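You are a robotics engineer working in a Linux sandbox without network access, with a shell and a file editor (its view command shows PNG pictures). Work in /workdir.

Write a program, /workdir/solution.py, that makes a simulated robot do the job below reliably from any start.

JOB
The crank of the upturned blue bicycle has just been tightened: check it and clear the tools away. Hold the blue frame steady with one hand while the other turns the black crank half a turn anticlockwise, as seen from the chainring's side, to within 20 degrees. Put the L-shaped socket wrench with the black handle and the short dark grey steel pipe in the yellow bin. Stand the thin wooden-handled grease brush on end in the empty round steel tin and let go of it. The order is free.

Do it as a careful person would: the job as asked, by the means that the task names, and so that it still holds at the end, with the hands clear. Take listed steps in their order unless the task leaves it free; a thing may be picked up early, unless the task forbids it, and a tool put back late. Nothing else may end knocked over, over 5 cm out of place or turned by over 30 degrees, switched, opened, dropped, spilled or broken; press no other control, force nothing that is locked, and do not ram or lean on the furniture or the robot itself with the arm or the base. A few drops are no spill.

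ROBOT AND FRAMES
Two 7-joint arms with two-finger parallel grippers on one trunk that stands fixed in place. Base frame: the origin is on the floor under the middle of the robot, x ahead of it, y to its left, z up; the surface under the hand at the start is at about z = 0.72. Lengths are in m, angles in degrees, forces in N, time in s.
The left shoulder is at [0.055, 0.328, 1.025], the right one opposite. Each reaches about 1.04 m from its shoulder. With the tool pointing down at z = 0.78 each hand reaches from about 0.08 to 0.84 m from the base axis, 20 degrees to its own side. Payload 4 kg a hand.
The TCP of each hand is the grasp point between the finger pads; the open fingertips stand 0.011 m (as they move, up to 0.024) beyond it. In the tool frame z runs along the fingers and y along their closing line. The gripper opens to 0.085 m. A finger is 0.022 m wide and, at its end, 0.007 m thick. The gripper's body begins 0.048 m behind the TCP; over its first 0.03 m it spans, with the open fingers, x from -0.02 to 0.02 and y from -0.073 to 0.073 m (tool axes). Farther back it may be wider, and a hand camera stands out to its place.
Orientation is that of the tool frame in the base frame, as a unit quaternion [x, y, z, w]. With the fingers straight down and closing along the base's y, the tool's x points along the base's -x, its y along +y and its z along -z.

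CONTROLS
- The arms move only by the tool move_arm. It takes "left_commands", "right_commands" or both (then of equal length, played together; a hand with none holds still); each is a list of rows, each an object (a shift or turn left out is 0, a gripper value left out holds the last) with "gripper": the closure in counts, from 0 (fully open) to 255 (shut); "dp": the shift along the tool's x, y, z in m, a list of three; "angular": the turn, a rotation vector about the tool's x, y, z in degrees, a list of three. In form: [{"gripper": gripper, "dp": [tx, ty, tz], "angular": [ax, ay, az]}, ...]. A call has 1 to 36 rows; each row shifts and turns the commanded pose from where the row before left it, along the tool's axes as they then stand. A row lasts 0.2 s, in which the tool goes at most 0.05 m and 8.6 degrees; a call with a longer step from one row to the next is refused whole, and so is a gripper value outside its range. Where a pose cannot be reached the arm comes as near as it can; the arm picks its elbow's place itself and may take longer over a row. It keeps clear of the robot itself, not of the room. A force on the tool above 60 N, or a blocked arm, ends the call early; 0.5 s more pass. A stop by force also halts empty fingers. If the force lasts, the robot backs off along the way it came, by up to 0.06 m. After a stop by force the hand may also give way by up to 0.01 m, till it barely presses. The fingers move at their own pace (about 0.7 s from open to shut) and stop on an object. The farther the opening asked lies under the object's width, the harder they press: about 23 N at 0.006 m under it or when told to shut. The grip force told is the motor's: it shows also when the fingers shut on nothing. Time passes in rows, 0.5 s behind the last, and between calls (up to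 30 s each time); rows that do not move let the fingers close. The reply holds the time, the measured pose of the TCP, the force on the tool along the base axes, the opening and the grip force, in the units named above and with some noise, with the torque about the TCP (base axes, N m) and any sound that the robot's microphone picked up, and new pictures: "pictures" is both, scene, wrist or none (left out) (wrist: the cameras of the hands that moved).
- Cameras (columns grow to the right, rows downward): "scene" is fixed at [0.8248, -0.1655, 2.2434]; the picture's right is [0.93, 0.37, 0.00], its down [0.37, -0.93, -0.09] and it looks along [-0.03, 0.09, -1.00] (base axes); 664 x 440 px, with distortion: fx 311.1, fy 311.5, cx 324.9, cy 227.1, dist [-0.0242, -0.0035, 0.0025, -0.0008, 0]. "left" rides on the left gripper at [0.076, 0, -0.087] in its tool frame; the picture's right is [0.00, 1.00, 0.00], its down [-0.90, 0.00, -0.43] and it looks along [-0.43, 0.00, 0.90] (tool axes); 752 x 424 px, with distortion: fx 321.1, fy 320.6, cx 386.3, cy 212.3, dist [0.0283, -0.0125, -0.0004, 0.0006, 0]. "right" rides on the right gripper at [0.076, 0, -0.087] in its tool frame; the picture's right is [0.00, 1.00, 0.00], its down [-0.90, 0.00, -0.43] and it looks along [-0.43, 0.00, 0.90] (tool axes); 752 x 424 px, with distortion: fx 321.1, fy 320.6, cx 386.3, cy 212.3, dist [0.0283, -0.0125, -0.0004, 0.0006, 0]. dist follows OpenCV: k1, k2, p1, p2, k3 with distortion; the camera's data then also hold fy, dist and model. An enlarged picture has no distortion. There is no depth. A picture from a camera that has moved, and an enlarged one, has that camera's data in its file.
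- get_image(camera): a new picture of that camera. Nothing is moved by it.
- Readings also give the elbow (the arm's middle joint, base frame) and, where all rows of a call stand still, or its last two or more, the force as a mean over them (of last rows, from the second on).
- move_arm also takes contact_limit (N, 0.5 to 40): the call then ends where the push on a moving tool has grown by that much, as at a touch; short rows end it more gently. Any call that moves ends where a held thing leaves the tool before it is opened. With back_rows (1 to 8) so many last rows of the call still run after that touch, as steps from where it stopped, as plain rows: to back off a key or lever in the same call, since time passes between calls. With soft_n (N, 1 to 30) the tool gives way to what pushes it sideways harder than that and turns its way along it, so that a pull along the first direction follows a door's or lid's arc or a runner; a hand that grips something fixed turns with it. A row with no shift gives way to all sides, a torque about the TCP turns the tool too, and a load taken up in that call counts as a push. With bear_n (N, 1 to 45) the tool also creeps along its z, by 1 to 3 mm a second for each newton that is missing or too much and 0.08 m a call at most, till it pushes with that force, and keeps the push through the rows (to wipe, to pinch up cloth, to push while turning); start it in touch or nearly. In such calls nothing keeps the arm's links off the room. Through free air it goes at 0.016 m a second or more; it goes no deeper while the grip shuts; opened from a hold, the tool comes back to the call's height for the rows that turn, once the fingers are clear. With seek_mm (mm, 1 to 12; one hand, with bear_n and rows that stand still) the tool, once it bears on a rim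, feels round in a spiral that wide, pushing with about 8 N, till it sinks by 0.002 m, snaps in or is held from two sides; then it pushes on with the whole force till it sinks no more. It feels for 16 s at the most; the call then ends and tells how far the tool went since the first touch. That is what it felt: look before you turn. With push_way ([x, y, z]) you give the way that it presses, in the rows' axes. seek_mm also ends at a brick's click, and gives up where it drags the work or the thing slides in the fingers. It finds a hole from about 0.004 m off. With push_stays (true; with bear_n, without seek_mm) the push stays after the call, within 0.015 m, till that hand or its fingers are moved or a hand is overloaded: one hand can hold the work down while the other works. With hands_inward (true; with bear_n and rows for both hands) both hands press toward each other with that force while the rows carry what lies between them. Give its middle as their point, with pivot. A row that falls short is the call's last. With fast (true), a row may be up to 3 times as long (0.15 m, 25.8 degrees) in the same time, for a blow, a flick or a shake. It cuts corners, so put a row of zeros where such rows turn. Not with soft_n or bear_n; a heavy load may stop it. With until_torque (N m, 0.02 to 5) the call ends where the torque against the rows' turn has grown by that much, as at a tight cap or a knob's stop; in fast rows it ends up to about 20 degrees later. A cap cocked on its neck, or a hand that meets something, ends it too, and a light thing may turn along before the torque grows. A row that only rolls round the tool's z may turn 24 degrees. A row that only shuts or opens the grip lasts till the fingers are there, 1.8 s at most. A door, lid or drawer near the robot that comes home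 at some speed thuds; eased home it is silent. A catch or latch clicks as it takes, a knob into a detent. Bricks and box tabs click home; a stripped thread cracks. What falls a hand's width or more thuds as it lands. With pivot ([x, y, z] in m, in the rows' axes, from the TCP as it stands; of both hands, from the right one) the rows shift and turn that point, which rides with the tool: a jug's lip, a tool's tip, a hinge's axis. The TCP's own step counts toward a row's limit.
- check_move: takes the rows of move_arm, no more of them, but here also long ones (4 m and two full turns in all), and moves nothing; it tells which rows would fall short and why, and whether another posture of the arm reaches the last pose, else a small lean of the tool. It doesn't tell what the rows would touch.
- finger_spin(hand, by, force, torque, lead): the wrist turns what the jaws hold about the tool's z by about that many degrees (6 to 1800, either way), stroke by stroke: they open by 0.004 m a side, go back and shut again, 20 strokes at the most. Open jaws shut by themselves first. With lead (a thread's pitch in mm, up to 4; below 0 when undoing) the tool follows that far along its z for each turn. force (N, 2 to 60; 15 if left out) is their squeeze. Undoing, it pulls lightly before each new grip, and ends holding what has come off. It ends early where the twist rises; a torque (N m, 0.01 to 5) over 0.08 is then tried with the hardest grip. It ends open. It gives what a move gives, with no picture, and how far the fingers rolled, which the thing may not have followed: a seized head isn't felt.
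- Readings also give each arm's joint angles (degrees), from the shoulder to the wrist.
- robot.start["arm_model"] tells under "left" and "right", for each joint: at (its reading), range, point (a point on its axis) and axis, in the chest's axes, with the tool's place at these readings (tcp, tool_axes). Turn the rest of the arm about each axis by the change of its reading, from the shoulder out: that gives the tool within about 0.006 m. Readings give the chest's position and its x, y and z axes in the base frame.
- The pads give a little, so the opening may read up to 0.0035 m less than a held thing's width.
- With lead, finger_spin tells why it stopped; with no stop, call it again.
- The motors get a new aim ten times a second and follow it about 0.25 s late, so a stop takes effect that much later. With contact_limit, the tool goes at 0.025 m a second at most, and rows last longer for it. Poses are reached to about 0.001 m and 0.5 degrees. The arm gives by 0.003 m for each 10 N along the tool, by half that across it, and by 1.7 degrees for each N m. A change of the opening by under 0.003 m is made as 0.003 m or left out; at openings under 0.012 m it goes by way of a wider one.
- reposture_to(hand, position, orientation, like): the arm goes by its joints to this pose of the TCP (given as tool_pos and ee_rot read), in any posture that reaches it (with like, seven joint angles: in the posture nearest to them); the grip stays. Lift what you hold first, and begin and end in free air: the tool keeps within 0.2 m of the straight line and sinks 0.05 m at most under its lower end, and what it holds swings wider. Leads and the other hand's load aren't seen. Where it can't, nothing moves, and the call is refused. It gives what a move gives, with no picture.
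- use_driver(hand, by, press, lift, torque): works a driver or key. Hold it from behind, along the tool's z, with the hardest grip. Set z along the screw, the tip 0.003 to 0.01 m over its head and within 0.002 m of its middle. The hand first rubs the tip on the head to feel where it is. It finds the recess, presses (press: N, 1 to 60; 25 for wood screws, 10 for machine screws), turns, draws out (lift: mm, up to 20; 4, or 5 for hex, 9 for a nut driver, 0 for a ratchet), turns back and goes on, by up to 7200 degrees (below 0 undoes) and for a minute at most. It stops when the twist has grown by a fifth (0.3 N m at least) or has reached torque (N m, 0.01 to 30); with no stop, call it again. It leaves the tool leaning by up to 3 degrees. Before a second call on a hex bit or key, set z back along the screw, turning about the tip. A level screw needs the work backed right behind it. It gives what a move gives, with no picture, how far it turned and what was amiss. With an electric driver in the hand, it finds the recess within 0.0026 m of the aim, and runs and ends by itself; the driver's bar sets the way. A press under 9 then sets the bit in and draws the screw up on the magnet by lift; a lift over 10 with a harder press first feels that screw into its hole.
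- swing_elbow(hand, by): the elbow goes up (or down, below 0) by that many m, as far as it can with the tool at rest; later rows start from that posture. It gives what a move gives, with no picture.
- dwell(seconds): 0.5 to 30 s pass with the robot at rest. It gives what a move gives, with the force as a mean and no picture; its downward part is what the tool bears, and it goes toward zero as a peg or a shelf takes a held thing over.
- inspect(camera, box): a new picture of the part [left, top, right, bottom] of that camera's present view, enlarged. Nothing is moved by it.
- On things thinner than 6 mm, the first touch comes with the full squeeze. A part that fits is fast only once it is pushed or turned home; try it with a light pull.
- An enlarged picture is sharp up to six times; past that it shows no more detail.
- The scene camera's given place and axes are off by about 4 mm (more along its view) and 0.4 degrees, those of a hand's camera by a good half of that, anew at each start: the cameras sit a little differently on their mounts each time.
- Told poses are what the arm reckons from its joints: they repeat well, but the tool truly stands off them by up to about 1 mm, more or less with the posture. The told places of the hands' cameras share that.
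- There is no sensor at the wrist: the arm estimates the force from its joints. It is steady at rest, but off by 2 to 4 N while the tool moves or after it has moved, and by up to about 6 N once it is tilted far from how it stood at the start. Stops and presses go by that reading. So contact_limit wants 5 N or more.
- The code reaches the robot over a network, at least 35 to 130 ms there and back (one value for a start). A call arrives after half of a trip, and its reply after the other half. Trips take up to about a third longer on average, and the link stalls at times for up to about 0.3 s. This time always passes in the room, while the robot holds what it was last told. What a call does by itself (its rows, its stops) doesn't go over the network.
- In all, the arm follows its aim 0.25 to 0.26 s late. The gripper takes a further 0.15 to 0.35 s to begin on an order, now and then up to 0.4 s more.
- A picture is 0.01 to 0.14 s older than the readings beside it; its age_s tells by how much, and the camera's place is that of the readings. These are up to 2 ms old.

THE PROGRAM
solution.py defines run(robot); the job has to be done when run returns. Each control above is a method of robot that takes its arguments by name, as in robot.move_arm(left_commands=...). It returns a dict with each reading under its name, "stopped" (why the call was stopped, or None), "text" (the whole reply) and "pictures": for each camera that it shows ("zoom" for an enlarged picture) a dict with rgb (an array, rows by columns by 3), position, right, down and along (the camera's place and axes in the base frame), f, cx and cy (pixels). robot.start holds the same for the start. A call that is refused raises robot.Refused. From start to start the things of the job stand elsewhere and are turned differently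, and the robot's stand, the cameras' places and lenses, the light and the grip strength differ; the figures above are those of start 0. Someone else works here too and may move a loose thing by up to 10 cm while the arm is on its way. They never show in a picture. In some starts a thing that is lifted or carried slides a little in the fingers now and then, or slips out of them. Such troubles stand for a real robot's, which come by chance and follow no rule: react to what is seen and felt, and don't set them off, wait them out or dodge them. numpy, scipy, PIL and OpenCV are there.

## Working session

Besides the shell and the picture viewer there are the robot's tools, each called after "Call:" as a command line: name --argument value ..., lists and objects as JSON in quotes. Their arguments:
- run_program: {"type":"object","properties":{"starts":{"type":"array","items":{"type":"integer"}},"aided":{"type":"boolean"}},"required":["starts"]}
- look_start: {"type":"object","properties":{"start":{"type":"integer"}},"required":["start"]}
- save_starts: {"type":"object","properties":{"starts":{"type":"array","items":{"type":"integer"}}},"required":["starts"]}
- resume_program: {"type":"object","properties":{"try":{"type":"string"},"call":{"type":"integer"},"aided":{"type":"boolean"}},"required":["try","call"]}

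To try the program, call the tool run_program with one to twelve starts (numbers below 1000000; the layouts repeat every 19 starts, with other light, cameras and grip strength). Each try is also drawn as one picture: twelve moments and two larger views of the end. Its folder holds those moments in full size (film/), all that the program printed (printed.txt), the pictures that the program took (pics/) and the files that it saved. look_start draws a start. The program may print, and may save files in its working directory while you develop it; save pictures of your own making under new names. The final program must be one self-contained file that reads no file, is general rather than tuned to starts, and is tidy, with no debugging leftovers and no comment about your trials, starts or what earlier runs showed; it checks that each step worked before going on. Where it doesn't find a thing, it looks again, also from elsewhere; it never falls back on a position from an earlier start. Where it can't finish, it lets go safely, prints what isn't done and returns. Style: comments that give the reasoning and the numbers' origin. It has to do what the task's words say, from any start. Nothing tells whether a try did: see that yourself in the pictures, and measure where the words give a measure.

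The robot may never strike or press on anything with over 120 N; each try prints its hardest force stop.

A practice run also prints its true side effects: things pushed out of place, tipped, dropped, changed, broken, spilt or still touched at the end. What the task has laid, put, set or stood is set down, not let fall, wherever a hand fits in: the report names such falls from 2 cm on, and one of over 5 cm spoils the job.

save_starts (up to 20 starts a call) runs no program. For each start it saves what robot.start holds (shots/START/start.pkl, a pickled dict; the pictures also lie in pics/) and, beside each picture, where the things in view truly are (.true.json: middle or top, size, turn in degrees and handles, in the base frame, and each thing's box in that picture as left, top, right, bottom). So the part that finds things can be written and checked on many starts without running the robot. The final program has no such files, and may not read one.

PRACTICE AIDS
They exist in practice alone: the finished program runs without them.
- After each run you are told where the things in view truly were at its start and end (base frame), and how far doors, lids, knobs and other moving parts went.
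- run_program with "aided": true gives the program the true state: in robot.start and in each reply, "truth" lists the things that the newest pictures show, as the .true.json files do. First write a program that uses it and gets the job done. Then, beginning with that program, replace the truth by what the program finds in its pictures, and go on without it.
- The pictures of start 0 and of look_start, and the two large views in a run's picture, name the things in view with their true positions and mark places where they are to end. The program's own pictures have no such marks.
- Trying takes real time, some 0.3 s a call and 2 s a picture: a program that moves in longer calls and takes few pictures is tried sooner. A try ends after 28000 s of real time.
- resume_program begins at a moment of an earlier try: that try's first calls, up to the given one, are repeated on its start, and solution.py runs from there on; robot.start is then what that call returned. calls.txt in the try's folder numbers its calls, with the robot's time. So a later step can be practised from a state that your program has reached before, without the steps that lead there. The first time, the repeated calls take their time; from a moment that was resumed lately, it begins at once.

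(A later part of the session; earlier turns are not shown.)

```bash
cd /workdir/dev; cat p0_head.py p1_shapes.py
```

```text
"""Check the crank of the upturned bicycle and clear the tools away.

1. The left hand grips the down tube while the right carries the crank arm through half a turn.
2. The socket wrench and the pipe are laid on the floor of the yellow bin.
3. The grease brush is stood in the tin, bristles down and leaning on the rim.

Things are found with the hands' cameras, by fitting sketches of them to the pictures. Every step
begins with a look, and is repeated until that look shows it done: so a tool that has been moved, or
has slipped from the fingers, is simply found and taken again.
"""
import contextlib
import itertools

import cv2
import numpy as np
from scipy.spatial.transform import Rotation

FLOOR = 0.72            # the surface that everything stands on (given with the job)
X, Y, Z = np.eye(3)


class Trouble(Exception):
    """A step did not work out; the text says what was seen or felt."""


# ---------------------------------------------------------------- geometry
# Poses are 4 x 4 matrices, lengths are in m and angles in degrees.

def unit(v):
    return np.asarray(v, float) / np.linalg.norm(v, axis=-1, keepdims=True)


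def shift(x=0.0, y=0.0, z=0.0):
    pose = np.eye(4)
    pose[:3, 3] = x, y, z
    return pose


def turn(axis, degrees):
    pose = np.eye(4)
    pose[:3, :3] = Rotation.from_rotvec(np.radians(degrees) * axis).as_matrix()
    return pose


def aimed(origin, z_axis, y_axis):
    """The pose at origin with this z axis, and its y axis as near y_axis as can be."""
    z = unit(z_axis)
    x = unit(np.cross(y_axis, z))
    pose = shift(*origin)
    pose[:3, :3] = np.column_stack([x, np.cross(z, x), z])
    return pose


def placed(pose, points):
    """Points given in the frame(s) of pose, in the frame that pose is given in."""
    return np.asarray(points) @ np.swapaxes(pose[..., :3, :3], -1, -2) + pose[..., None, :3, 3]


def twist(a, b):
    """The rotation vector (degrees, in a's axes) that turns pose a into pose b."""
    return Rotation.from_matrix(a[:3, :3].T @ b[:3, :3]).as_rotvec(degrees=True)


def apart(a, b):
    """Distance and angle between two poses."""
    return np.linalg.norm(a[:3, 3] - b[:3, 3]), np.linalg.norm(twist(a, b))


def between(a, b, step, angle):
    """Evenly spaced poses after a up to b, at most step and angle apart."""
    distance, degrees = apart(a, b)
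    count = max(1, int(np.ceil(max(distance / step, degrees / angle))))
    way, vector = b[:3, 3] - a[:3, 3], twist(a, b)
    return [shift(*way * k / count) @ a @ turn(vector, k / count) for k in range(1, count + 1)]


def heading(pose):
    """The compass direction of a pose's x axis."""
    return np.degrees(np.arctan2(pose[1, 0], pose[0, 0]))


def wrapped(degrees):
    return (degrees + 180.0) % 360.0 - 180.0


inverse = np.linalg.inv


# ---------------------------------------------------------------- shapes
# The sizes below are those of the things themselves, read off enlarged pictures.
# Where each thing stands is always taken from the cameras.

class Solid:
    """A box with rounded edges; with half sizes of zero it is a rod or a ball."""

    def __init__(self, pose, half, radius=0.0):
        self.back, self.half, self.radius = inverse(pose), np.array(half), radius

    def distance(self, points):
        over = np.abs(points @ self.back[:3, :3].T + self.back[:3, 3]) - self.half
        return (np.linalg.norm(np.maximum(over, 0), axis=-1)
                + np.minimum(over.max(-1), 0) - self.radius)


def block(pose, low, high):
    low, high = np.array(low), np.array(high)
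    return Solid(pose @ shift(*(low + high) / 2), (high - low) / 2)


def rod(pose, a, b, radius):
    """A round bar from a to b (in the frame of pose) with its ends rounded inward."""
    a, b = np.array(a, float), np.array(b, float)
    half = max(np.linalg.norm(b - a) / 2 - radius / 2, 0.0)
    return Solid(pose @ aimed((a + b) / 2, b - a, np.eye(3)[np.abs(b - a).argmin()]),
                 (0, 0, half), radius)


def clearance(poses, balls, solids):
    """For each pose, the least gap between the balls (x, y, z, radius) on it and the solids."""
    centres = placed(np.asarray(poses), balls[:, :3])
    gaps = [solid.distance(centres) - balls[:, 3] for solid in solids]
    return np.min(gaps, axis=(0, -1)) if gaps else np.ones(centres.shape[:-2])


class Tool:
    """A long thing that lies on the floor, as round bars (from, to, radius) in its own frame.

    x runs along the first bar, which is the one to grip; holds are the places along it where
    the fingers may go, the best one first, and weight tells how much it matters to keep to that.
    """

    def __init__(self, name, bars, holds, weight):
        self.name, self.bars, self.holds, self.weight = name, bars, holds, weight
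        self.radius = bars[0][2]
        self.balls = np.array([
            [*point, radius] for a, b, radius in bars
            for point in np.linspace(a + radius / 2 * unit(np.subtract(b, a)),
                                     b - radius / 2 * unit(np.subtract(b, a)),
                                     2 + int(np.linalg.norm(np.subtract(b, a)) / 0.02))])

    def __str__(self):
        return self.name

    def solids(self, pose):
        return [rod(pose, *bar) for bar in self.bars]


# Handle, shaft, then head, shank and socket, which stand off sideways along +y. It balances
# near the handle's inner end.
WRENCH = Tool("socket wrench",
              [((-0.0975, 0, 0), (0.0165, 0, 0), 0.0102), ((0.0165, 0, 0), (0.0965, 0, 0), 0.0052),
               ((0.077, -0.0105, 0), (0.077, 0.0105, 0), 0.0105),
               ((0.077, 0.0105, 0), (0.077, 0.049, 0), 0.006),
               ((0.077, 0.049, 0), (0.077, 0.08, 0), 0.0105)],
              holds=(0.005, 0.0, -0.007, -0.014, -0.024), weight=4.0)
PIPE = Tool("steel pipe", [((-0.085, 0, 0), (0.085, 0, 0), 0.0128)],
            holds=(0.0, -0.01, 0.01, -0.02, 0.02, -0.03, 0.03), weight=2.0)
# Wooden handle, ferrule and bristles. Held by its upper end, it leaves the fingers well over the
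# tin's rim; the last three holds only serve to fetch it out of a corner.
BRUSH = Tool("grease brush",
             [((-0.0835, 0, 0), (0.034, 0, 0), 0.0065), ((0.034, 0, 0), (0.0565, 0, 0), 0.0076),
              ((0.0565, 0, 0), (0.0835, 0, 0), 0.0078)],
             holds=(-0.035, -0.045, -0.025, -0.055, -0.07, 0.0, 0.025, 0.05), weight=0.5)
TOOLS = WRENCH, PIPE, BRUSH

# The bin's frame lies on the floor under its middle, with x toward its low, open front.
BIN, BIN_HALF, BIN_TOP, BIN_LIP, BIN_FLOOR = "yellow bin", (0.1175, 0.075), 0.125, 0.062, 0.003
TIN, TIN_RADIUS, TIN_TOP, TIN_FLOOR = "steel tin", 0.042, 0.075, 0.002


def bin_solids(pose):
    """Side walls, their turned-in front edges, back wall, its ledge, and front lip."""
    (length, width), top = BIN_HALF, BIN_TOP
    return [block(pose, *corners) for corners in (
        ((-length, 0.071, 0), (length, width, top)), ((-length, -width, 0), (length, -0.071, top)),
        ((0.112, 0.061, 0), (length, width, top)), ((0.112, -width, 0), (length, -0.061, top)),
        ((-length, -width, 0), (-0.112, width, top)),
        ((-length, -width, 0.105), (-0.104, width, top)),
        ((0.111, -width, 0), (length, width, BIN_LIP)))]


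def tin_solids(pose):
    return [Solid(pose @ shift(z=0.033), (0, 0, 0.033), TIN_RADIUS + 0.001)]


# The bicycle's frame has its origin in the middle of the crank's spindle, x toward the rear,
# z up and y away from the chainring's side.
BIKE, SPINDLE_HEIGHT = "blue frame", 0.563
DOWN_TUBE = ((-0.09, -0.004, -0.053), (-0.44, -0.012, -0.259), 0.025)
BLUE_TUBES = [
    DOWN_TUBE,
    ((-0.004, 0, -0.09), (-0.01, 0, -0.35), 0.015),                         # seat tube
    ((-0.26, 0, -0.333), (-0.02, 0, -0.267), 0.019),                        # top tube, up to its bend
    ((0.089, -0.047, -0.032), (0.309, -0.052, -0.122), 0.012),              # chain stays
    ((0.091, 0.051, -0.028), (0.308, 0.089, -0.126), 0.012),
    ((0.019, -0.018, -0.263), (0.306, -0.067, -0.131), 0.008),              # seat stays
    ((0.02, 0.037, -0.266), (0.302, 0.087, -0.121), 0.008)]
BIKE_PARTS = [
    ((-0.46, 0, -0.342), (-0.26, 0, -0.33), 0.02),                          # rest of the top tube
    ((-0.46, 0, -0.24), (-0.485, 0, -0.37), 0.025),                         # head tube
    ((-0.14, 0, -0.52), (0.13, 0, -0.52), 0.065),                           # saddle
    ((-0.012, 0, -0.36), (-0.02, 0, -0.52), 0.016),                         # seat post
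    ((0.3, -0.08, -0.11), (0.46, -0.08, -0.11), 0.06),                      # derailleur
    ((-0.5, 0, -0.25), (-0.5, 0, 0.2), 0.1),                                # fork
    ((-0.48, -0.32, -0.52), (-0.48, 0.32, -0.52), 0.07)]                    # handlebar
CRANK_LENGTH, CRANK_OUT = 0.153, 0.072      # spindle to pedal eye; the arm's middle off the frame's
RING_RADIUS, RING_OUT = 0.081, 0.0525


def bike_solids(pose):
    return [rod(pose, *bar) for bar in BLUE_TUBES + BIKE_PARTS]


# The robot's own plate, the columns of its arms and its mast.
ROBOT_STAND = [block(np.eye(4), (-0.11, -0.47, 0.0), (0.175, 0.47, 0.745))] + [
    rod(np.eye(4), (x, y, 0.7), (x, y, top), 0.065)
    for x, y, top in ((0.06, 0.33, 1.1), (0.06, -0.33, 1.1), (-0.06, 0.0, 1.7))]


CAMERA = np.array([0.076, 0.0, -0.087])     # a hand camera's place in the tool's frame


def fingertip(opening):
    """How far the fingertips stand beyond the TCP: they swing on links 0.057 m long, from
    0.024 m when nearly shut to 0.011 m when open."""
    return 0.024 - 0.057 + np.sqrt(0.057 ** 2 - (opening / 2 - 0.0052) ** 2)


def hand_balls(opening):
    """The hand as balls (x, y, z, radius) in the tool's frame."""
    half, tip = opening / 2, fingertip(opening)
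    knuckle = 0.058 + 0.1 * half + 0.004 * (half / 0.0425) ** 2
    balls = [(0, 0, -0.075, 0.025), (0, 0, -0.125, 0.042), (-0.043, 0, -0.1, 0.022),
             (0.081, 0, -0.102, 0.021)]                                     # body and camera
    balls += [(0, 0, z, 0.047) for z in (-0.17, -0.22, -0.27, -0.31)]       # wrist
    for y in (-1, 1):
        balls += [(0.055, 0.028 * y, -0.155, 0.025), (0, 0.02 * y, -0.085, 0.022),
                  (0, y * (half + 0.016), tip - 0.051, 0.013),
                  (0, y * (half + 0.014 + knuckle) / 2, tip - 0.074, 0.011)]
        for x in (-1, 1):
            balls += [(0.0075 * x, y * (half + 0.0035), tip - 0.0035, 0.0035),
                      (0.008 * x, y * knuckle, tip - 0.097, 0.007)]
            balls += [(0.005 * x, y * (half + 0.0065), tip - back, 0.0065)
                      for back in (0.013, 0.024, 0.035)]
    return np.array(balls)
```

```bash
cd /workdir/dev; sed -n '1,300p' p3_eyes.py
```

```text
# ---------------------------------------------------------------- seeing
# Everything is found in one way: a sketch of the thing is laid into the picture, and shifted
# until its lines lie on the picture's edges. Edges outlast sun, shade and colour casts.

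def spot(point, axis=Z, side=0.0, front=0.0):
    """A point of a sketch. It stands off a bar's axis by side across the line of sight and by
    front along it, which gives the outline of a round bar from wherever it is seen."""
    return [*point, *axis, side, front]


def line(points, side=0.0):
    """Probes for an edge along these points: pairs of spots that show its direction."""
    axes = unit(np.gradient(np.array(points, float), axis=0))
    return [(spot(p, axis, side), spot(p + 0.001 * axis, axis, side)) for p, axis in zip(points, axes)]


def along(a, b, spacing=0.008):
    """Points on the way from a to b that keep off its ends."""
    count = max(2, round(np.linalg.norm(np.subtract(b, a)) / spacing))
    return np.linspace(a, b, 2 * count + 1)[1::2]


def circle(centre, radius, upright=False, count=36):
    """Points round a circle in the x-y plane or, if upright, in the x-z plane."""
    angles = np.linspace(0, 2 * np.pi, count, endpoint=False)[:, None]
    return centre + radius * (np.cos(angles) * X + np.sin(angles) * (Z if upright else Y))


def radial(centre, first, second, upright=False, count=24):
    """Probes that compare two circles about one centre."""
    circles = [circle(centre, radius, upright, count) for radius in (first, second)]
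    return [(spot(a), spot(b)) for a, b in zip(*circles)]


def sides(a, b, radius, spacing=0.008):
    """Probes for the two long edges of a round bar."""
    return line(along(a, b, spacing), radius) + line(along(a, b, spacing), -radius)


def end(a, b, radius):
    """Probes for the edge across the end b of a bar."""
    axis = unit(np.subtract(b, a))
    return [[spot(b, axis, radius * np.sin(angle), radius * np.cos(angle))
             for angle in (first, first + 0.05)] for first in np.linspace(-0.7, 0.7, 5)]


def beyond(a, b, radius):
    """Probes for sides that go on past the end b: a sign of something longer than the bar."""
    axis = unit(np.subtract(b, a))
    return sides(b + 0.008 * axis, b + 0.032 * axis, radius)


def across(a, b, first, second, spacing=0.016):
    """Probes that compare two places to either side of a bar's axis, all along it."""
    axis = unit(np.subtract(b, a))
    return [(spot(p, axis, way * first), spot(p, axis, way * second))
            for p in along(a, b, spacing) for way in (1, -1)]


def flanks(a, b, radius):
    """Probes that compare a bar with what lies to its left and right."""
    return across(a, b, radius / 2, radius + 0.004)


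# What a probe asks for, as weights on the maps that features() makes: an edge, yellow, or that its
# first spot be darker, warmer, redder, yellower, greener or bluer than its second. A step in the
# logarithm of the colours by one over the weight counts as plain to see.
EDGE, YELLOW = np.eye(6)[[0, 2]]
DARKER, WARMER, REDDER, YELLOWER, GREENER, BLUER = (np.array((0, 0, 0, *weights)) for weights in (
    (0, -5, 0), (7, 0, -7), (2, -2, 0), (0, 12, -12), (-14, 14, 0), (-3, -3, 6)))
GRAIN = 0.014           # the floor's own speckle makes edges up to about this strong
UNSEEN = 0.3            # what a hidden probe counts for: about as much as a look-alike gets


class Sketch:
    """How a thing looks: parts of (weight, kind, probes), in the thing's own frame. A part with
    a negative weight is something that must not be there."""

    def __init__(self, *parts):
        self.probes = np.array([probe for _, _, probes in parts for probe in probes])
        self.kinds = np.array([kind for _, kind, probes in parts for _ in probes])
        self.weights = np.array([weight / len(probes) for weight, _, probes in parts for _ in probes])
        self.weights /= self.weights[self.weights > 0].sum()
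        self.part = np.array([k for k, (_, _, probes) in enumerate(parts) for _ in probes])  # DEV

    def spots(self, poses, eye):
        """Where the probes' spots are, for a batch of poses seen from eye."""
        flat = self.probes.reshape(-1, 8)
        points, axes = placed(poses, flat[:, :3]), flat[:, 3:6] @ poses[:, :3, :3].transpose(0, 2, 1)
        side = unit(np.cross(axes, points - eye))
        # Of the two halves of a bar's end, the one that sticks out farther makes the outline.
        front = np.cross(axes, side) * np.sign(((points - eye) * axes).sum(-1, keepdims=True))
        return points + flat[:, 6:7] * side + flat[:, 7:] * front


def features(rgb):
    """Six maps of a picture: two for edges, one for yellow, and the logarithm of each colour.

    An edge is kept as a vector of twice its angle, so that it does not matter which side is the
    brighter. Its length is near 1 on any sharp edge, and small on speckle and on soft shading.
    """
    # The logarithm makes a step the same in sun and shade; the 25 keeps dark grain from growing.
    log = np.log(cv2.GaussianBlur(rgb.astype(np.float32), (0, 0), 0.8) + 25)
    gx, gy = (cv2.Sobel(log, -1, *order, scale=1 / 8) for order in ((1, 0), (0, 1)))
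    slope = np.sqrt((gx * gx + gy * gy).mean(-1)) + 1e-6
    crest = np.maximum(slope - 0.8 * cv2.GaussianBlur(slope, (0, 0), 2.5), 0)
    scale = crest / np.hypot(cv2.dilate(crest, np.ones((3, 3), np.uint8)), GRAIN) / slope ** 2
    # Green over blue: about 0.1 on concrete, 0.25 on wood, and 0.4 or more on the yellow bin.
    yellow = np.clip((log[..., 1] - log[..., 2] - 0.22) / 0.15, -1, 1)
    cosine, sine = (gy * gy - gx * gx).mean(-1), -2 * (gx * gy).mean(-1)
    return np.dstack([cosine * scale, sine * scale, yellow, log])


class View:
    """One picture, with the place that it was taken from."""

    def __init__(self, picture, offset=np.zeros(3)):
        self.picture = picture
        self.eye = picture["position"] + offset
        self.axes = np.column_stack([picture[axis] for axis in ("right", "down", "along")])
        self.free = np.ones(picture["rgb"].shape[:2], np.float32)
        self.free[[0, 1, -2, -1]] = self.free[:, [0, 1, -2, -1]] = 0
        self.maps = {0: features(picture["rgb"])}

    def project(self, points):
        """The pixels of points in the base frame; what is not before the lens goes far outside."""
        camera = self.picture
        x, y, z = np.moveaxis((points - self.eye) @ self.axes, -1, 0)
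        ahead = z > 0.5 * np.hypot(x, y)        # up to 63 degrees off axis: past the picture's corners
        x, y = np.where(ahead, x, 0) / z, np.where(ahead, y, 0) / z
        k1, k2, p1, p2, k3 = camera.get("dist", np.zeros(5))
        r2 = x * x + y * y
        gain = 1 + r2 * (k1 + r2 * (k2 + r2 * k3))
        fx, fy = camera["f"], camera.get("fy", camera["f"])
        u = camera["cx"] + fx * (x * gain + 2 * p1 * x * y + p2 * (r2 + 2 * x * x))
        v = camera["cy"] + fy * (y * gain + 2 * p2 * x * y + p1 * (r2 + 2 * y * y))
        return np.stack([np.where(ahead, u, -1000), v], -1).astype(np.float32)

    def cover(self, points):
        """Leave out the part of the picture that a convex body with these corners hides."""
        pixels = self.project(np.array(points))
        pixels = pixels[pixels[:, 0] > -1000].round().astype(np.int32)
        if len(pixels):
            cv2.fillConvexPoly(self.free, cv2.convexHull(pixels), 0)

    def cover_hand(self, hand, opening):
        """Each finger is a pad with a knuckle behind it, and links that spread from there."""
        half, tip = opening / 2, fingertip(opening)
        for way in (1, -1):
            pad = itertools.product((-0.013, 0.013), (half - 0.002, half + 0.016), (tip + 0.002, -0.045))
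            links = [*itertools.product((-0.015, 0.018), (half - 0.002, half + 0.04), (tip - 0.038,)),
                     *itertools.product((-0.015, 0.018), (0.009, 0.075), (-0.07,))]
            for corners in (pad, links):
                self.cover(placed(hand, np.array(list(corners)) * (1, way, 1)))

    def cover_tool(self, tool, pose):
        for a, b, radius in tool.bars:
            box = (radius + 0.002) * np.array(list(itertools.product((-0.9, 0.9), repeat=3)))
            self.cover(placed(pose, np.vstack([a + box, b + box])))

    def read(self, image, points):
        return cv2.remap(image, self.project(points), None, cv2.INTER_LINEAR)

    def match(self, sketch, poses, reach=0.0):
        """For each pose: how well the sketch fits (1 at best), and the share of it that is in view.
        With a reach (m), edges that far off count too."""
        spots = sketch.spots(poses, self.eye)
        pixels = self.project(spots)
        spread = reach * self.picture["f"] / np.linalg.norm(poses[0, :3, 3] - self.eye)
        blur = 2 ** round(np.log2(spread / 2)) if spread > 1.5 else 0
        if blur not in self.maps:
            self.maps[blur] = cv2.GaussianBlur(self.maps[0], (0, 0), blur)
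            self.maps[blur][..., :2] *= np.hypot(1, blur / 1.5)     # blur thins an edge by that much
        values = cv2.remap(self.maps[blur], pixels, None, cv2.INTER_LINEAR)
        free = cv2.remap(self.free, pixels, None, cv2.INTER_LINEAR)
        first, second, seen = values[:, ::2], values[:, 1::2], free[:, ::2] * free[:, 1::2]
        dx, dy = np.moveaxis(pixels[:, 1::2] - pixels[:, ::2], -1, 0)
        doubled = 2 * np.arctan2(dy, dx)
        edge = first[..., 0] * np.cos(doubled) + first[..., 1] * np.sin(doubled)
        marks = (sketch.kinds[:, 0] * edge + sketch.kinds[:, 2] * first[..., 2]
                 + np.tanh(((first - second)[..., 3:] * sketch.kinds[:, 3:]).sum(-1)))
        marks = np.where(sketch.weights > 0, marks, np.maximum(marks, 0))
        self.marks = marks; self.seen = seen  # DEV
        weights = np.abs(sketch.weights)
        return (marks * seen) @ sketch.weights, seen @ weights / weights.sum()

    def from_above(self, image, xs, ys, height):
        """An image in the picture's pixels as a map of the level plane at this height, and where
        that map is good: in view, and seen at no more than 55 degrees from overhead."""
        points = np.stack([*np.meshgrid(xs, ys), np.full((len(ys), len(xs)), height)], -1)
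        steep = unit(self.eye - points)[..., 2] > np.cos(np.radians(55))
        return self.read(image, points), steep & (self.read(self.free, points) > 0.99)


def merits(views, sketch, poses, reach=0.0):
    """For each pose: how well the sketch fits the views as a whole, and the share that is in view."""
    batches = np.array_split(np.asarray(poses), 1 + len(poses) // 1000)     # to spare memory
    scores, shares = np.mean([np.hstack([view.match(sketch, batch, reach) for batch in batches])
                              for view in views], axis=0)
    return scores + UNSEEN * (1 - shares), shares


def likeliest(views, sketch, poses, reach, count):
    return np.asarray(poses)[np.argsort(-merits(views, sketch, poses, reach)[0])[:count]]


def fit(views, sketch, poses, steps, halvings=5):
    """Shift and turn each of the poses, in its own frame and by ever smaller steps (x, y, z, and
    degrees about them), to where the sketch fits the views best. The worse half drops out after
    each round. Returns the best pose, its merit, and the share of the sketch that is in view."""
    poses = begun = np.array(poses)
    ways = np.array(list(itertools.product(*[(0, -step, step) if step else (0,) for step in steps])))
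    for level in range(halvings):
        moves = np.tile(np.eye(4), (len(ways), 1, 1))
        moves[:, :3, 3] = ways[:, :3] / 2 ** level
        moves[:, :3, :3] = Rotation.from_rotvec(ways[:, 3:] / 2 ** level, degrees=True).as_matrix()
        reach = max(steps[:3]) / 2 ** level if level < halvings - 1 else 0
        for _ in range(6):
            trials = poses[:, None] @ moves
            worth, shares = np.reshape(merits(views, sketch, trials.reshape(-1, 4, 4), reach),
                                       (2, len(poses), -1))
            # A shift has to be worth something, so that a pose stays as it is in any direction
            # that the picture says nothing about.
            moved = np.abs((inverse(begun)[:, None] @ trials)[..., :3, 3]).sum(-1) / max(steps[:3])
            index = np.arange(len(poses)), (worth - 0.01 * moved).argmax(1)
            poses = trials[index]
            if not index[1].any():
                break
        order = np.argsort(-worth[index])[:max(len(poses) // 2, 3)]
        poses, begun, worth, shares = (a[order] for a in (poses, begun, worth[index], shares[index]))
    return poses[0], worth[0], shares[0]


def in_view(merit, share):
    """How well the part of a sketch that is in view fits."""
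    return (merit - UNSEEN * (1 - share)) / max(share, 0.01)


# ---------------------------------------------------------------- what lies on the floor

def sketch_wrench():
    (butt, neck, radius), (_, _, thin), _, shank, socket = WRENCH.bars
    handle, shaft = (neck, butt, radius), (neck, (0.066, 0, 0), thin)
    # A hard shadow has the same outline. But the handle is bluish all across, and the head is
    # darker than the shank.
    head = [(spot((x, 0.006, 0.005)), spot((x, 0.016, 0.005))) for x in (0.075, 0.079)]
    return Sketch((2.5, EDGE, sides(*handle)), (1.5, EDGE, sides(*shaft)),
                  (1.5, EDGE, sides(*shank)), (1, EDGE, sides(*socket)),
                  (0.6, EDGE, end(*handle)), (0.4, EDGE, end(*socket)),
                  (1.5, DARKER / 2, flanks(*handle) + flanks(*shaft)), (1, DARKER, head),
                  (1.5, 2 * BLUER, flanks(*handle)), (-1, 2 * BLUER, across(neck, butt, 0, 0.007)),
                  (-1, EDGE, beyond(*handle)), (-1, EDGE, sides(*shaft[:2], radius)),
                  (-2, YELLOW, across(neck, butt, 0.003, 0)))


def sketch_pipe():
    (a, b, radius), = PIPE.bars
    # Unlike its shadow it is greenish, and darker at its sides than along its middle.
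    return Sketch((4, EDGE, sides(a, b, radius)), (2, EDGE, end(a, b, radius) + end(b, a, radius)),
                  (1, DARKER, across(a, b, radius - 0.002, radius + 0.002)),
                  (1, DARKER, across(a, b, radius - 0.002, 0.002)), (2, GREENER, flanks(a, b, radius)),
                  (-2, EDGE, beyond(a, b, radius) + beyond(b, a, radius)))


def sketch_brush():
    (butt, neck, radius), ferrule, bristles = BRUSH.bars
    handle = neck, butt, radius
    # The bare metal of the ferrule, between wood and reddish bristles, tells which end is which.
    band = [(spot(x * X), spot(0.046 * X)) for x in (0.022, 0.07)]
    return Sketch((3, EDGE, sides(*handle)), (1.5, EDGE, sides(*ferrule) + sides(*bristles)),
                  (1, EDGE, end(*handle) + end(*bristles)), (0.7, WARMER, flanks(*handle)),
                  (1.5, YELLOWER, flanks(*handle)), (2, WARMER, band),
                  (-1.5, EDGE, beyond(*handle) + beyond(*bristles)),
                  (-3, YELLOW, across(ferrule[0], bristles[1], 0.004, 0)))


def sketch_bin():
    def outline(x, y, z, corners):
        corners = np.multiply(corners, (x, y, z))
        return [probe for a, b in zip(corners, corners[1:]) for probe in line(along(a, b, 0.015))]

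    rim, front = [(1, 1, 1), (-1, 1, 1), (-1, -1, 1), (1, -1, 1)], [(1, -1, 1), (1, 1, 1)]
    x, y = np.subtract(BIN_HALF, 0.002)
    # The side walls stand out beyond the low lip, which tells the front from the back.
    tips = [probe for side in (0.0715, -0.0715)
            for probe in line(along((0.09, side, BIN_TOP), (x, side, BIN_TOP)))]
    return Sketch((4, EDGE, outline(x, y, BIN_TOP, rim)), (1, EDGE, outline(x, y, BIN_LIP, front)),
                  (1.5, EDGE, outline(0.111, 0.069, BIN_FLOOR, rim + rim[:1])),
                  (1.5, YELLOW, outline(0.108, 0.065, BIN_TOP - 0.005, rim)), (1, YELLOW, tips))


def sketch_tin():
    # Rim and floor together tell it from lids and rings. A jar's lid of the same width has an
    # orange wall, too; the tin's is plain steel.
    return Sketch((3, EDGE, line(circle(TIN_TOP * Z, TIN_RADIUS - 0.001))),
                  (2, EDGE, line(circle(TIN_FLOOR * Z, TIN_RADIUS - 0.0015))),
                  (-3, REDDER, radial(TIN_TOP * Z, TIN_RADIUS - 0.0005, TIN_RADIUS - 0.009)))
```

```bash
cd /workdir/dev; sed -n '301,520p' p3_eyes.py
```

```text
# For each thing: its sketch, and the merit that it needs. That is about the most that anything else
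# on a workshop floor gets from the sketch; the thing itself gets 0.1 to 0.3 more.
LOOKS = {WRENCH: (sketch_wrench(), 0.48), PIPE: (sketch_pipe(), 0.48), BRUSH: (sketch_brush(), 0.53),
         BIN: (sketch_bin(), 0.47), TIN: (sketch_tin(), 0.33)}
SURE = 0.06             # a thing that fits this much better than that needs no second look


def guesses(view, sketch, resting, level, yaws):
    """Poses worth a closer look, for a thing that has the pose resting at the base's origin. The
    edges of its sketch that lie level high in its frame are slid over a map of that plane."""
    cell, half = 0.0025, 60
    xs, ys = np.arange(0.2, 1.05, cell), np.arange(-0.85, 0.85, cell)
    rgb, good = view.from_above(view.picture["rgb"], xs, ys, resting[2, 3] + level)
    if not good.any():
        return []
    left, top, width, height = cv2.boundingRect(good.astype(np.uint8))
    part = np.s_[top:top + height, left:left + width]
    maps = cv2.GaussianBlur(features(rgb[part])[..., :3] * good[part][..., None], (0, 0), 1.0)
    maps = cv2.copyMakeBorder(maps, half, half, half, half, cv2.BORDER_CONSTANT)
    used = (np.abs(sketch.probes[:, 0, 2] - level) < 0.01) & sketch.kinds[:, :3].any(1)
    edge, _, yellow = sketch.kinds[used, :3].T
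    poses = []
    for yaw in yaws:
        turned = turn(Z, yaw) @ resting
        spots = sketch.spots(turned[None], 100 * Z)[0].reshape(-1, 2, 3)[used]
        dx, dy = unit(spots[:, 1, :2] - spots[:, 0, :2]).T
        wanted = np.column_stack([edge * (dx * dx - dy * dy), edge * 2 * dx * dy, yellow])
        score = np.zeros((height, width), np.float32)
        for (u, v), weights in zip((spots[:, 0, :2] / cell).round().astype(int) + half,
                                   wanted * sketch.weights[used, None]):
            score += cv2.transform(maps[v:v + height, u:u + width], weights[None])
        peaks = np.flatnonzero((score == cv2.dilate(score, np.ones((7, 7), np.uint8))) & (score > 0))
        poses += [shift(xs[left + k % width], ys[top + k // width]) @ turned
                  for k in peaks[np.argsort(-score.flat[peaks])[:40]]]
    return poses


def find(thing, view, near=None):
    """The best pose for a thing on the floor, and by how much it fits better than a look-alike
    would; that is 0 at most if too little of it shows. Near a pose where it is expected, it may be
    largely hidden and needs less proof."""
    sketch, needed = LOOKS[thing]
    steps = np.array((0.004, 0.004, 0, 0, 0, 0 if thing == TIN else 3))
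    resting = shift(z=FLOOR + (thing.radius if isinstance(thing, Tool) else 0))
    level, turns = {BIN: (BIN_TOP, 360), TIN: (TIN_TOP, 1), PIPE: (0, 180)}.get(thing, (0, 360))
    poses = [pose for side_up in ((0, 180) if thing is WRENCH else (0,))
             for pose in guesses(view, sketch, resting @ turn(X, side_up), level, range(0, turns, 5))]
    rough = []          # each a pose, the share of the sketch that must be in view, and a credit
    if poses:
        best, _, _ = fit([view], sketch, likeliest([view], sketch, poses, 0.004, 24), steps)
        # Only both its ends tell a tool from other bars; bin and tin may be hidden a little more.
        rough.append((best, 0.85 if isinstance(thing, Tool) else 0.7, 0))
    if near is not None:
        lying = shift(*near[:2, 3]) @ turn(Z, heading(near)) @ resting
        rough.append((lying @ turn(X, 180 if near[2, 2] < 0 else 0), 0.2, SURE))
    found = [(None, -1)]
    for guess, least_share, credit in rough:
        # From all round it, because the shadow beside a thing makes a second, poorer fit.
        around = [guess @ shift(y=aside) @ turn(Z, askew)
                  for aside in (0, -0.006, 0.006) for askew in (0, -4, 4)]
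        pose, merit, share = fit([view], sketch, around, steps / 2, 4)
        find.dbg.append((pose, merit, share))  # DEV
        found.append((pose, in_view(merit, share) + credit - needed if share > least_share
                      else min(merit - needed, 0)))
    print('  find', thing, *['| %s %d %.2f %.2f' % (p[:2, 3].round(4).tolist(), round(heading(p)), in_view(m, s), s) for p, m, s in find.dbg[-len(rough):]])  # DEV
    return max(found, key=lambda entry: entry[1])
find.dbg = []  # DEV


def find_standing(views, tin):
    """The pose of the brush where it stands in the tin, or None. Only its handle shows. It takes
    views from two sides, since in one alone anything that lies behind the tin can stand in for it."""
    butt, _, radius = BRUSH.bars[0]
    handle = (0, 0, 0), butt, radius
    sketch = Sketch((3, EDGE, sides(*handle)), (0.7, EDGE, end(*handle)),
                    (1, WARMER, flanks(*handle)), (1, YELLOWER, flanks(*handle)))
    room, length = TIN_RADIUS - radius, BRUSH.bars[-1][1][0]
    feet = [foot for off, count in ((0, 1), (room / 2, 6), (room, 12))
            for foot in circle(TIN_FLOOR * Z, off, count=count)]
    poses = [tin @ aimed(foot, rim - foot, Y) @ turn(Y, 90) @ shift(-length)
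             for foot in feet for rim in circle(TIN_TOP * Z, room, count=48)]
    pose, _, _ = fit(views, sketch, likeliest(views, sketch, poses, 0.006, 12),
                     (0, 0.003, 0.003, 0, 2, 2), 4)
    find_standing.dbg = pose, [merits([view], sketch, [pose])[0][0] for view in views]  # DEV
    # An empty tin, or a handle that is hidden, gets about UNSEEN; the handle gets twice that.
    return pose if all(merits([view], sketch, [pose])[0][0] > 0.48 for view in views) else None


def sketch_held(tool):
    """What shows how far a held tool has slid: the edges that run across it."""
    a, b, radius = tool.bars[0]
    if tool is PIPE:
        return Sketch((2, EDGE, end(a, b, radius) + end(b, a, radius)),
                      (-1, EDGE, beyond(a, b, radius) + beyond(b, a, radius)))
    if tool is WRENCH:
        # The black handle and head stand out to both sides of the thin shaft.
        shoulders = [(spot((x + 0.0025 * way, y, 0)), spot((x - 0.0025 * way, y, 0)))
                     for x, way in ((0.0165, -1), (0.0665, 1), (0.0875, -1)) for y in (-0.008, 0.008)]
        return Sketch((2, DARKER / 2, shoulders), (1, EDGE, sides(*tool.bars[3], 0.004)))
    # The ferrule's two borders and the bristles' end, on their upper face. The head is flat and may
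    # be rolled any way, so only the round handle tells by its width how far off the brush is.
    borders = [probe for x in (0.032, 0.0555, 0.083)
               for probe in line(along((x, -0.004, 0.005), (x, 0.004, 0.005), 0.002))]
    band = [(spot((outer, 0, 0.005)), spot((inner, 0, 0.005)))
            for outer, inner in ((0.028, 0.037), (0.06, 0.051))]
    return Sketch((3, EDGE, borders), (1, EDGE, end(b, a + 0.001 * X, radius)), (1.5, WARMER, band),
                  (3, EDGE, sides(-0.02 * X, 0.03 * X, radius, 0.005)))


def find_hold(tool, view, hand, hold):
    """How a tool lies in the fingers. The pads leave it free to slide along itself; the brush, which
    is held far from its middle, may also swing between them. Either has to show clearly in the
    picture to be believed."""
    sketch, slides = sketch_held(tool), np.arange(-0.05, 0.051, 0.001)
    along_it = np.array([shift(slide) for slide in slides])
    worth, shares = merits([view], sketch, hand @ hold @ along_it, 0.002)
    best = (worth - np.minimum(20 * np.abs(slides), 0.08)).argmax()
    print('  hold', tool, slides[best].round(3), worth[best].round(2), worth[50].round(2))  # DEV
    if shares[best] > 0.25 and in_view(worth[best], shares[best]) > 0.45:
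        hold = hold @ along_it[best]
    if tool is not BRUSH:
        return hold
    pinch = shift((inverse(hold) @ shift(z=fingertip(2 * tool.radius) - tool.radius))[0, 3])
    swung = np.vstack([hand @ hold @ pinch @ turn(Y, angle) @ inverse(pinch) @ along_it[::2]
                       for angle in range(-90, 91, 3)])
    pose, merit, _ = fit([view], sketch, likeliest([view], sketch, swung, 0.002, 12),
                         (0.001, 0.001, 0, 0, 1.5, 1), 3)
    _, unswung, _ = fit([view], sketch, [hand @ hold], (0.001, 0.001, 0, 0, 0, 1), 3)
    find_hold.dbg = merit, unswung, 0  # DEV
    if merit > unswung + 0.15: print('  swung', twist(hand @ hold, pose).round(), round(merit, 2), round(unswung, 2))  # DEV
    return inverse(hand) @ pose if merit > unswung + 0.15 else hold


class FloorMap:
    """How crowded the floor is before the robot, by the edges in the latest picture of each spot."""

    CELL = 0.005
    XS, YS = np.arange(0.2, 0.8, CELL), np.arange(-0.4, 0.4, CELL)

    def __init__(self):
        self.edges = np.ones((len(self.YS), len(self.XS)), np.float32)      # unseen counts as full

    def add(self, view):
        strength = cv2.blur(np.linalg.norm(view.maps[0][..., :2], axis=-1), (15, 15))
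        edges, good = view.from_above(strength, self.XS, self.YS, FLOOR)
        self.edges[good] = edges[good]

    def crowding(self, points):
        """For each row of points, the most edges within 0.03 m of any of them (0 to 1)."""
        cells = ((points[..., :2] - (self.XS[0], self.YS[0])) / self.CELL).astype(np.float32)
        nearby = cv2.dilate(self.edges, np.ones((13, 13), np.uint8))
        return cv2.remap(nearby, cells, None, cv2.INTER_NEAREST, borderValue=1).max(1)


# ---------------------------------------------------------------- the bicycle

def sketch_frame():
    """The blue tubes, the black chainring and the bright bolt in its middle."""
    ring, bolt = -RING_OUT * Y, -0.078 * Y
    return Sketch((4, EDGE, [probe for tube in BLUE_TUBES for probe in sides(*tube, 0.02)]),
                  (3, BLUER, [probe for a, b, radius in BLUE_TUBES
                              for probe in across(a, b, 0, radius + 0.015, 0.04)]),
                  (3, EDGE, line(circle(ring, RING_RADIUS, True))),
                  (1.5, DARKER, radial(ring, RING_RADIUS - 0.008, RING_RADIUS + 0.008, True)),
                  (1, EDGE, line(circle(bolt, 0.0075, True, 12))),
                  (0.5, DARKER / 3, radial(bolt, 0.011, 0.003, True, 8)))


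def sketch_crank():
    """The crank pointing along x: its arm, the pedal's eye, and the chainring's five bright bolts."""
    arm = (0.03, -CRANK_OUT, 0), (CRANK_LENGTH - 0.015, -CRANK_OUT, 0), 0.0105
    eye = np.array([CRANK_LENGTH, -0.0815, 0])
    bolts = [probe for bolt in placed(turn(Y, -20), circle(-0.055 * Y, 0.072, True, 5))
             for probe in radial(bolt, 0.006, 0, True, 4)]
    return Sketch((3, EDGE, sides(*arm)), (1.5, EDGE, line(circle(eye, 0.0155, True, 16))),
                  (2, DARKER / 2, across((RING_RADIUS, -CRANK_OUT, 0), arm[1], 0.007, 0.016)),
                  (1.5, DARKER / 2, bolts))


def find_frame(views):
    """The bicycle's pose, anywhere within reach ahead with the chainring toward the robot, or None."""
    sketch = sketch_frame()
    places = np.array([shift(x, y, FLOOR + SPINDLE_HEIGHT) for x in np.arange(0.7, 1.25, 0.03)
                       for y in np.arange(-0.36, 0.4, 0.03)])
    poses = np.vstack([places @ turn(Z, yaw) for yaw in range(-126, -50, 6)])
    pose, merit, share = fit(views, sketch, likeliest(views, sketch, poses, 0.02, 16),
                             (0.012, 0.012, 0, 0, 0, 2))
    return pose if share > 0.6 and in_view(merit, share) > 0.4 else None


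def find_crank(views, bike):
    """From close by: the bicycle's exact pose and the crank's angle, or None."""
    bike, merit, share = fit(views, sketch_frame(), [bike], (0.004, 0.004, 0.004, 0, 0, 1), 4)
    angles = np.arange(0, 360, 0.5)
    worth, shares = merits(views, sketch_crank(), [bike @ turn(Y, -angle) for angle in angles])
    best = worth.argmax()
    find_crank.dbg = worth[best], worth[np.abs(wrapped(angles - angles[best])) > 10].max()  # DEV
    if in_view(merit, share) > 0.4 and in_view(worth[best], shares[best]) > 0.35:
        return bike, angles[best]
    return None


# ---------------------------------------------------------------- the hands' own cameras

def camera_offset(picture, hand):
    """A hand's camera sits some 3 mm off its told place. The open fingertips in its picture
    show by how much, in the tool's axes."""
    # The grey plate on the camera's side of each fingertip, and the far edge of its pad.
    plate = [(0.011, 0.044, -0.0264), (0.011, 0.044, 0.008),
             (0.011, 0.0493, 0.008), (0.011, 0.0493, -0.0264)]
    edges = [*zip(plate, plate[1:] + plate[:1]), ((-0.0105, 0.0427, -0.022), (-0.0105, 0.0427, 0.004))]
    sketch = Sketch(*[(1, EDGE, line(along(a, b, 0.003) * (1, way, 1)))
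                      for a, b in edges for way in (1, -1)])
    near = [hand @ shift(*corner) for corner in itertools.product((-0.003, 0.003), repeat=3)]
    pose, merit, share = fit([View(picture)], sketch, near, (0.002, 0.002, 0.002, 0, 0, 0))
    return -(inverse(hand) @ pose)[:3, 3] if in_view(merit, share) > 0.45 else np.zeros(3)
```

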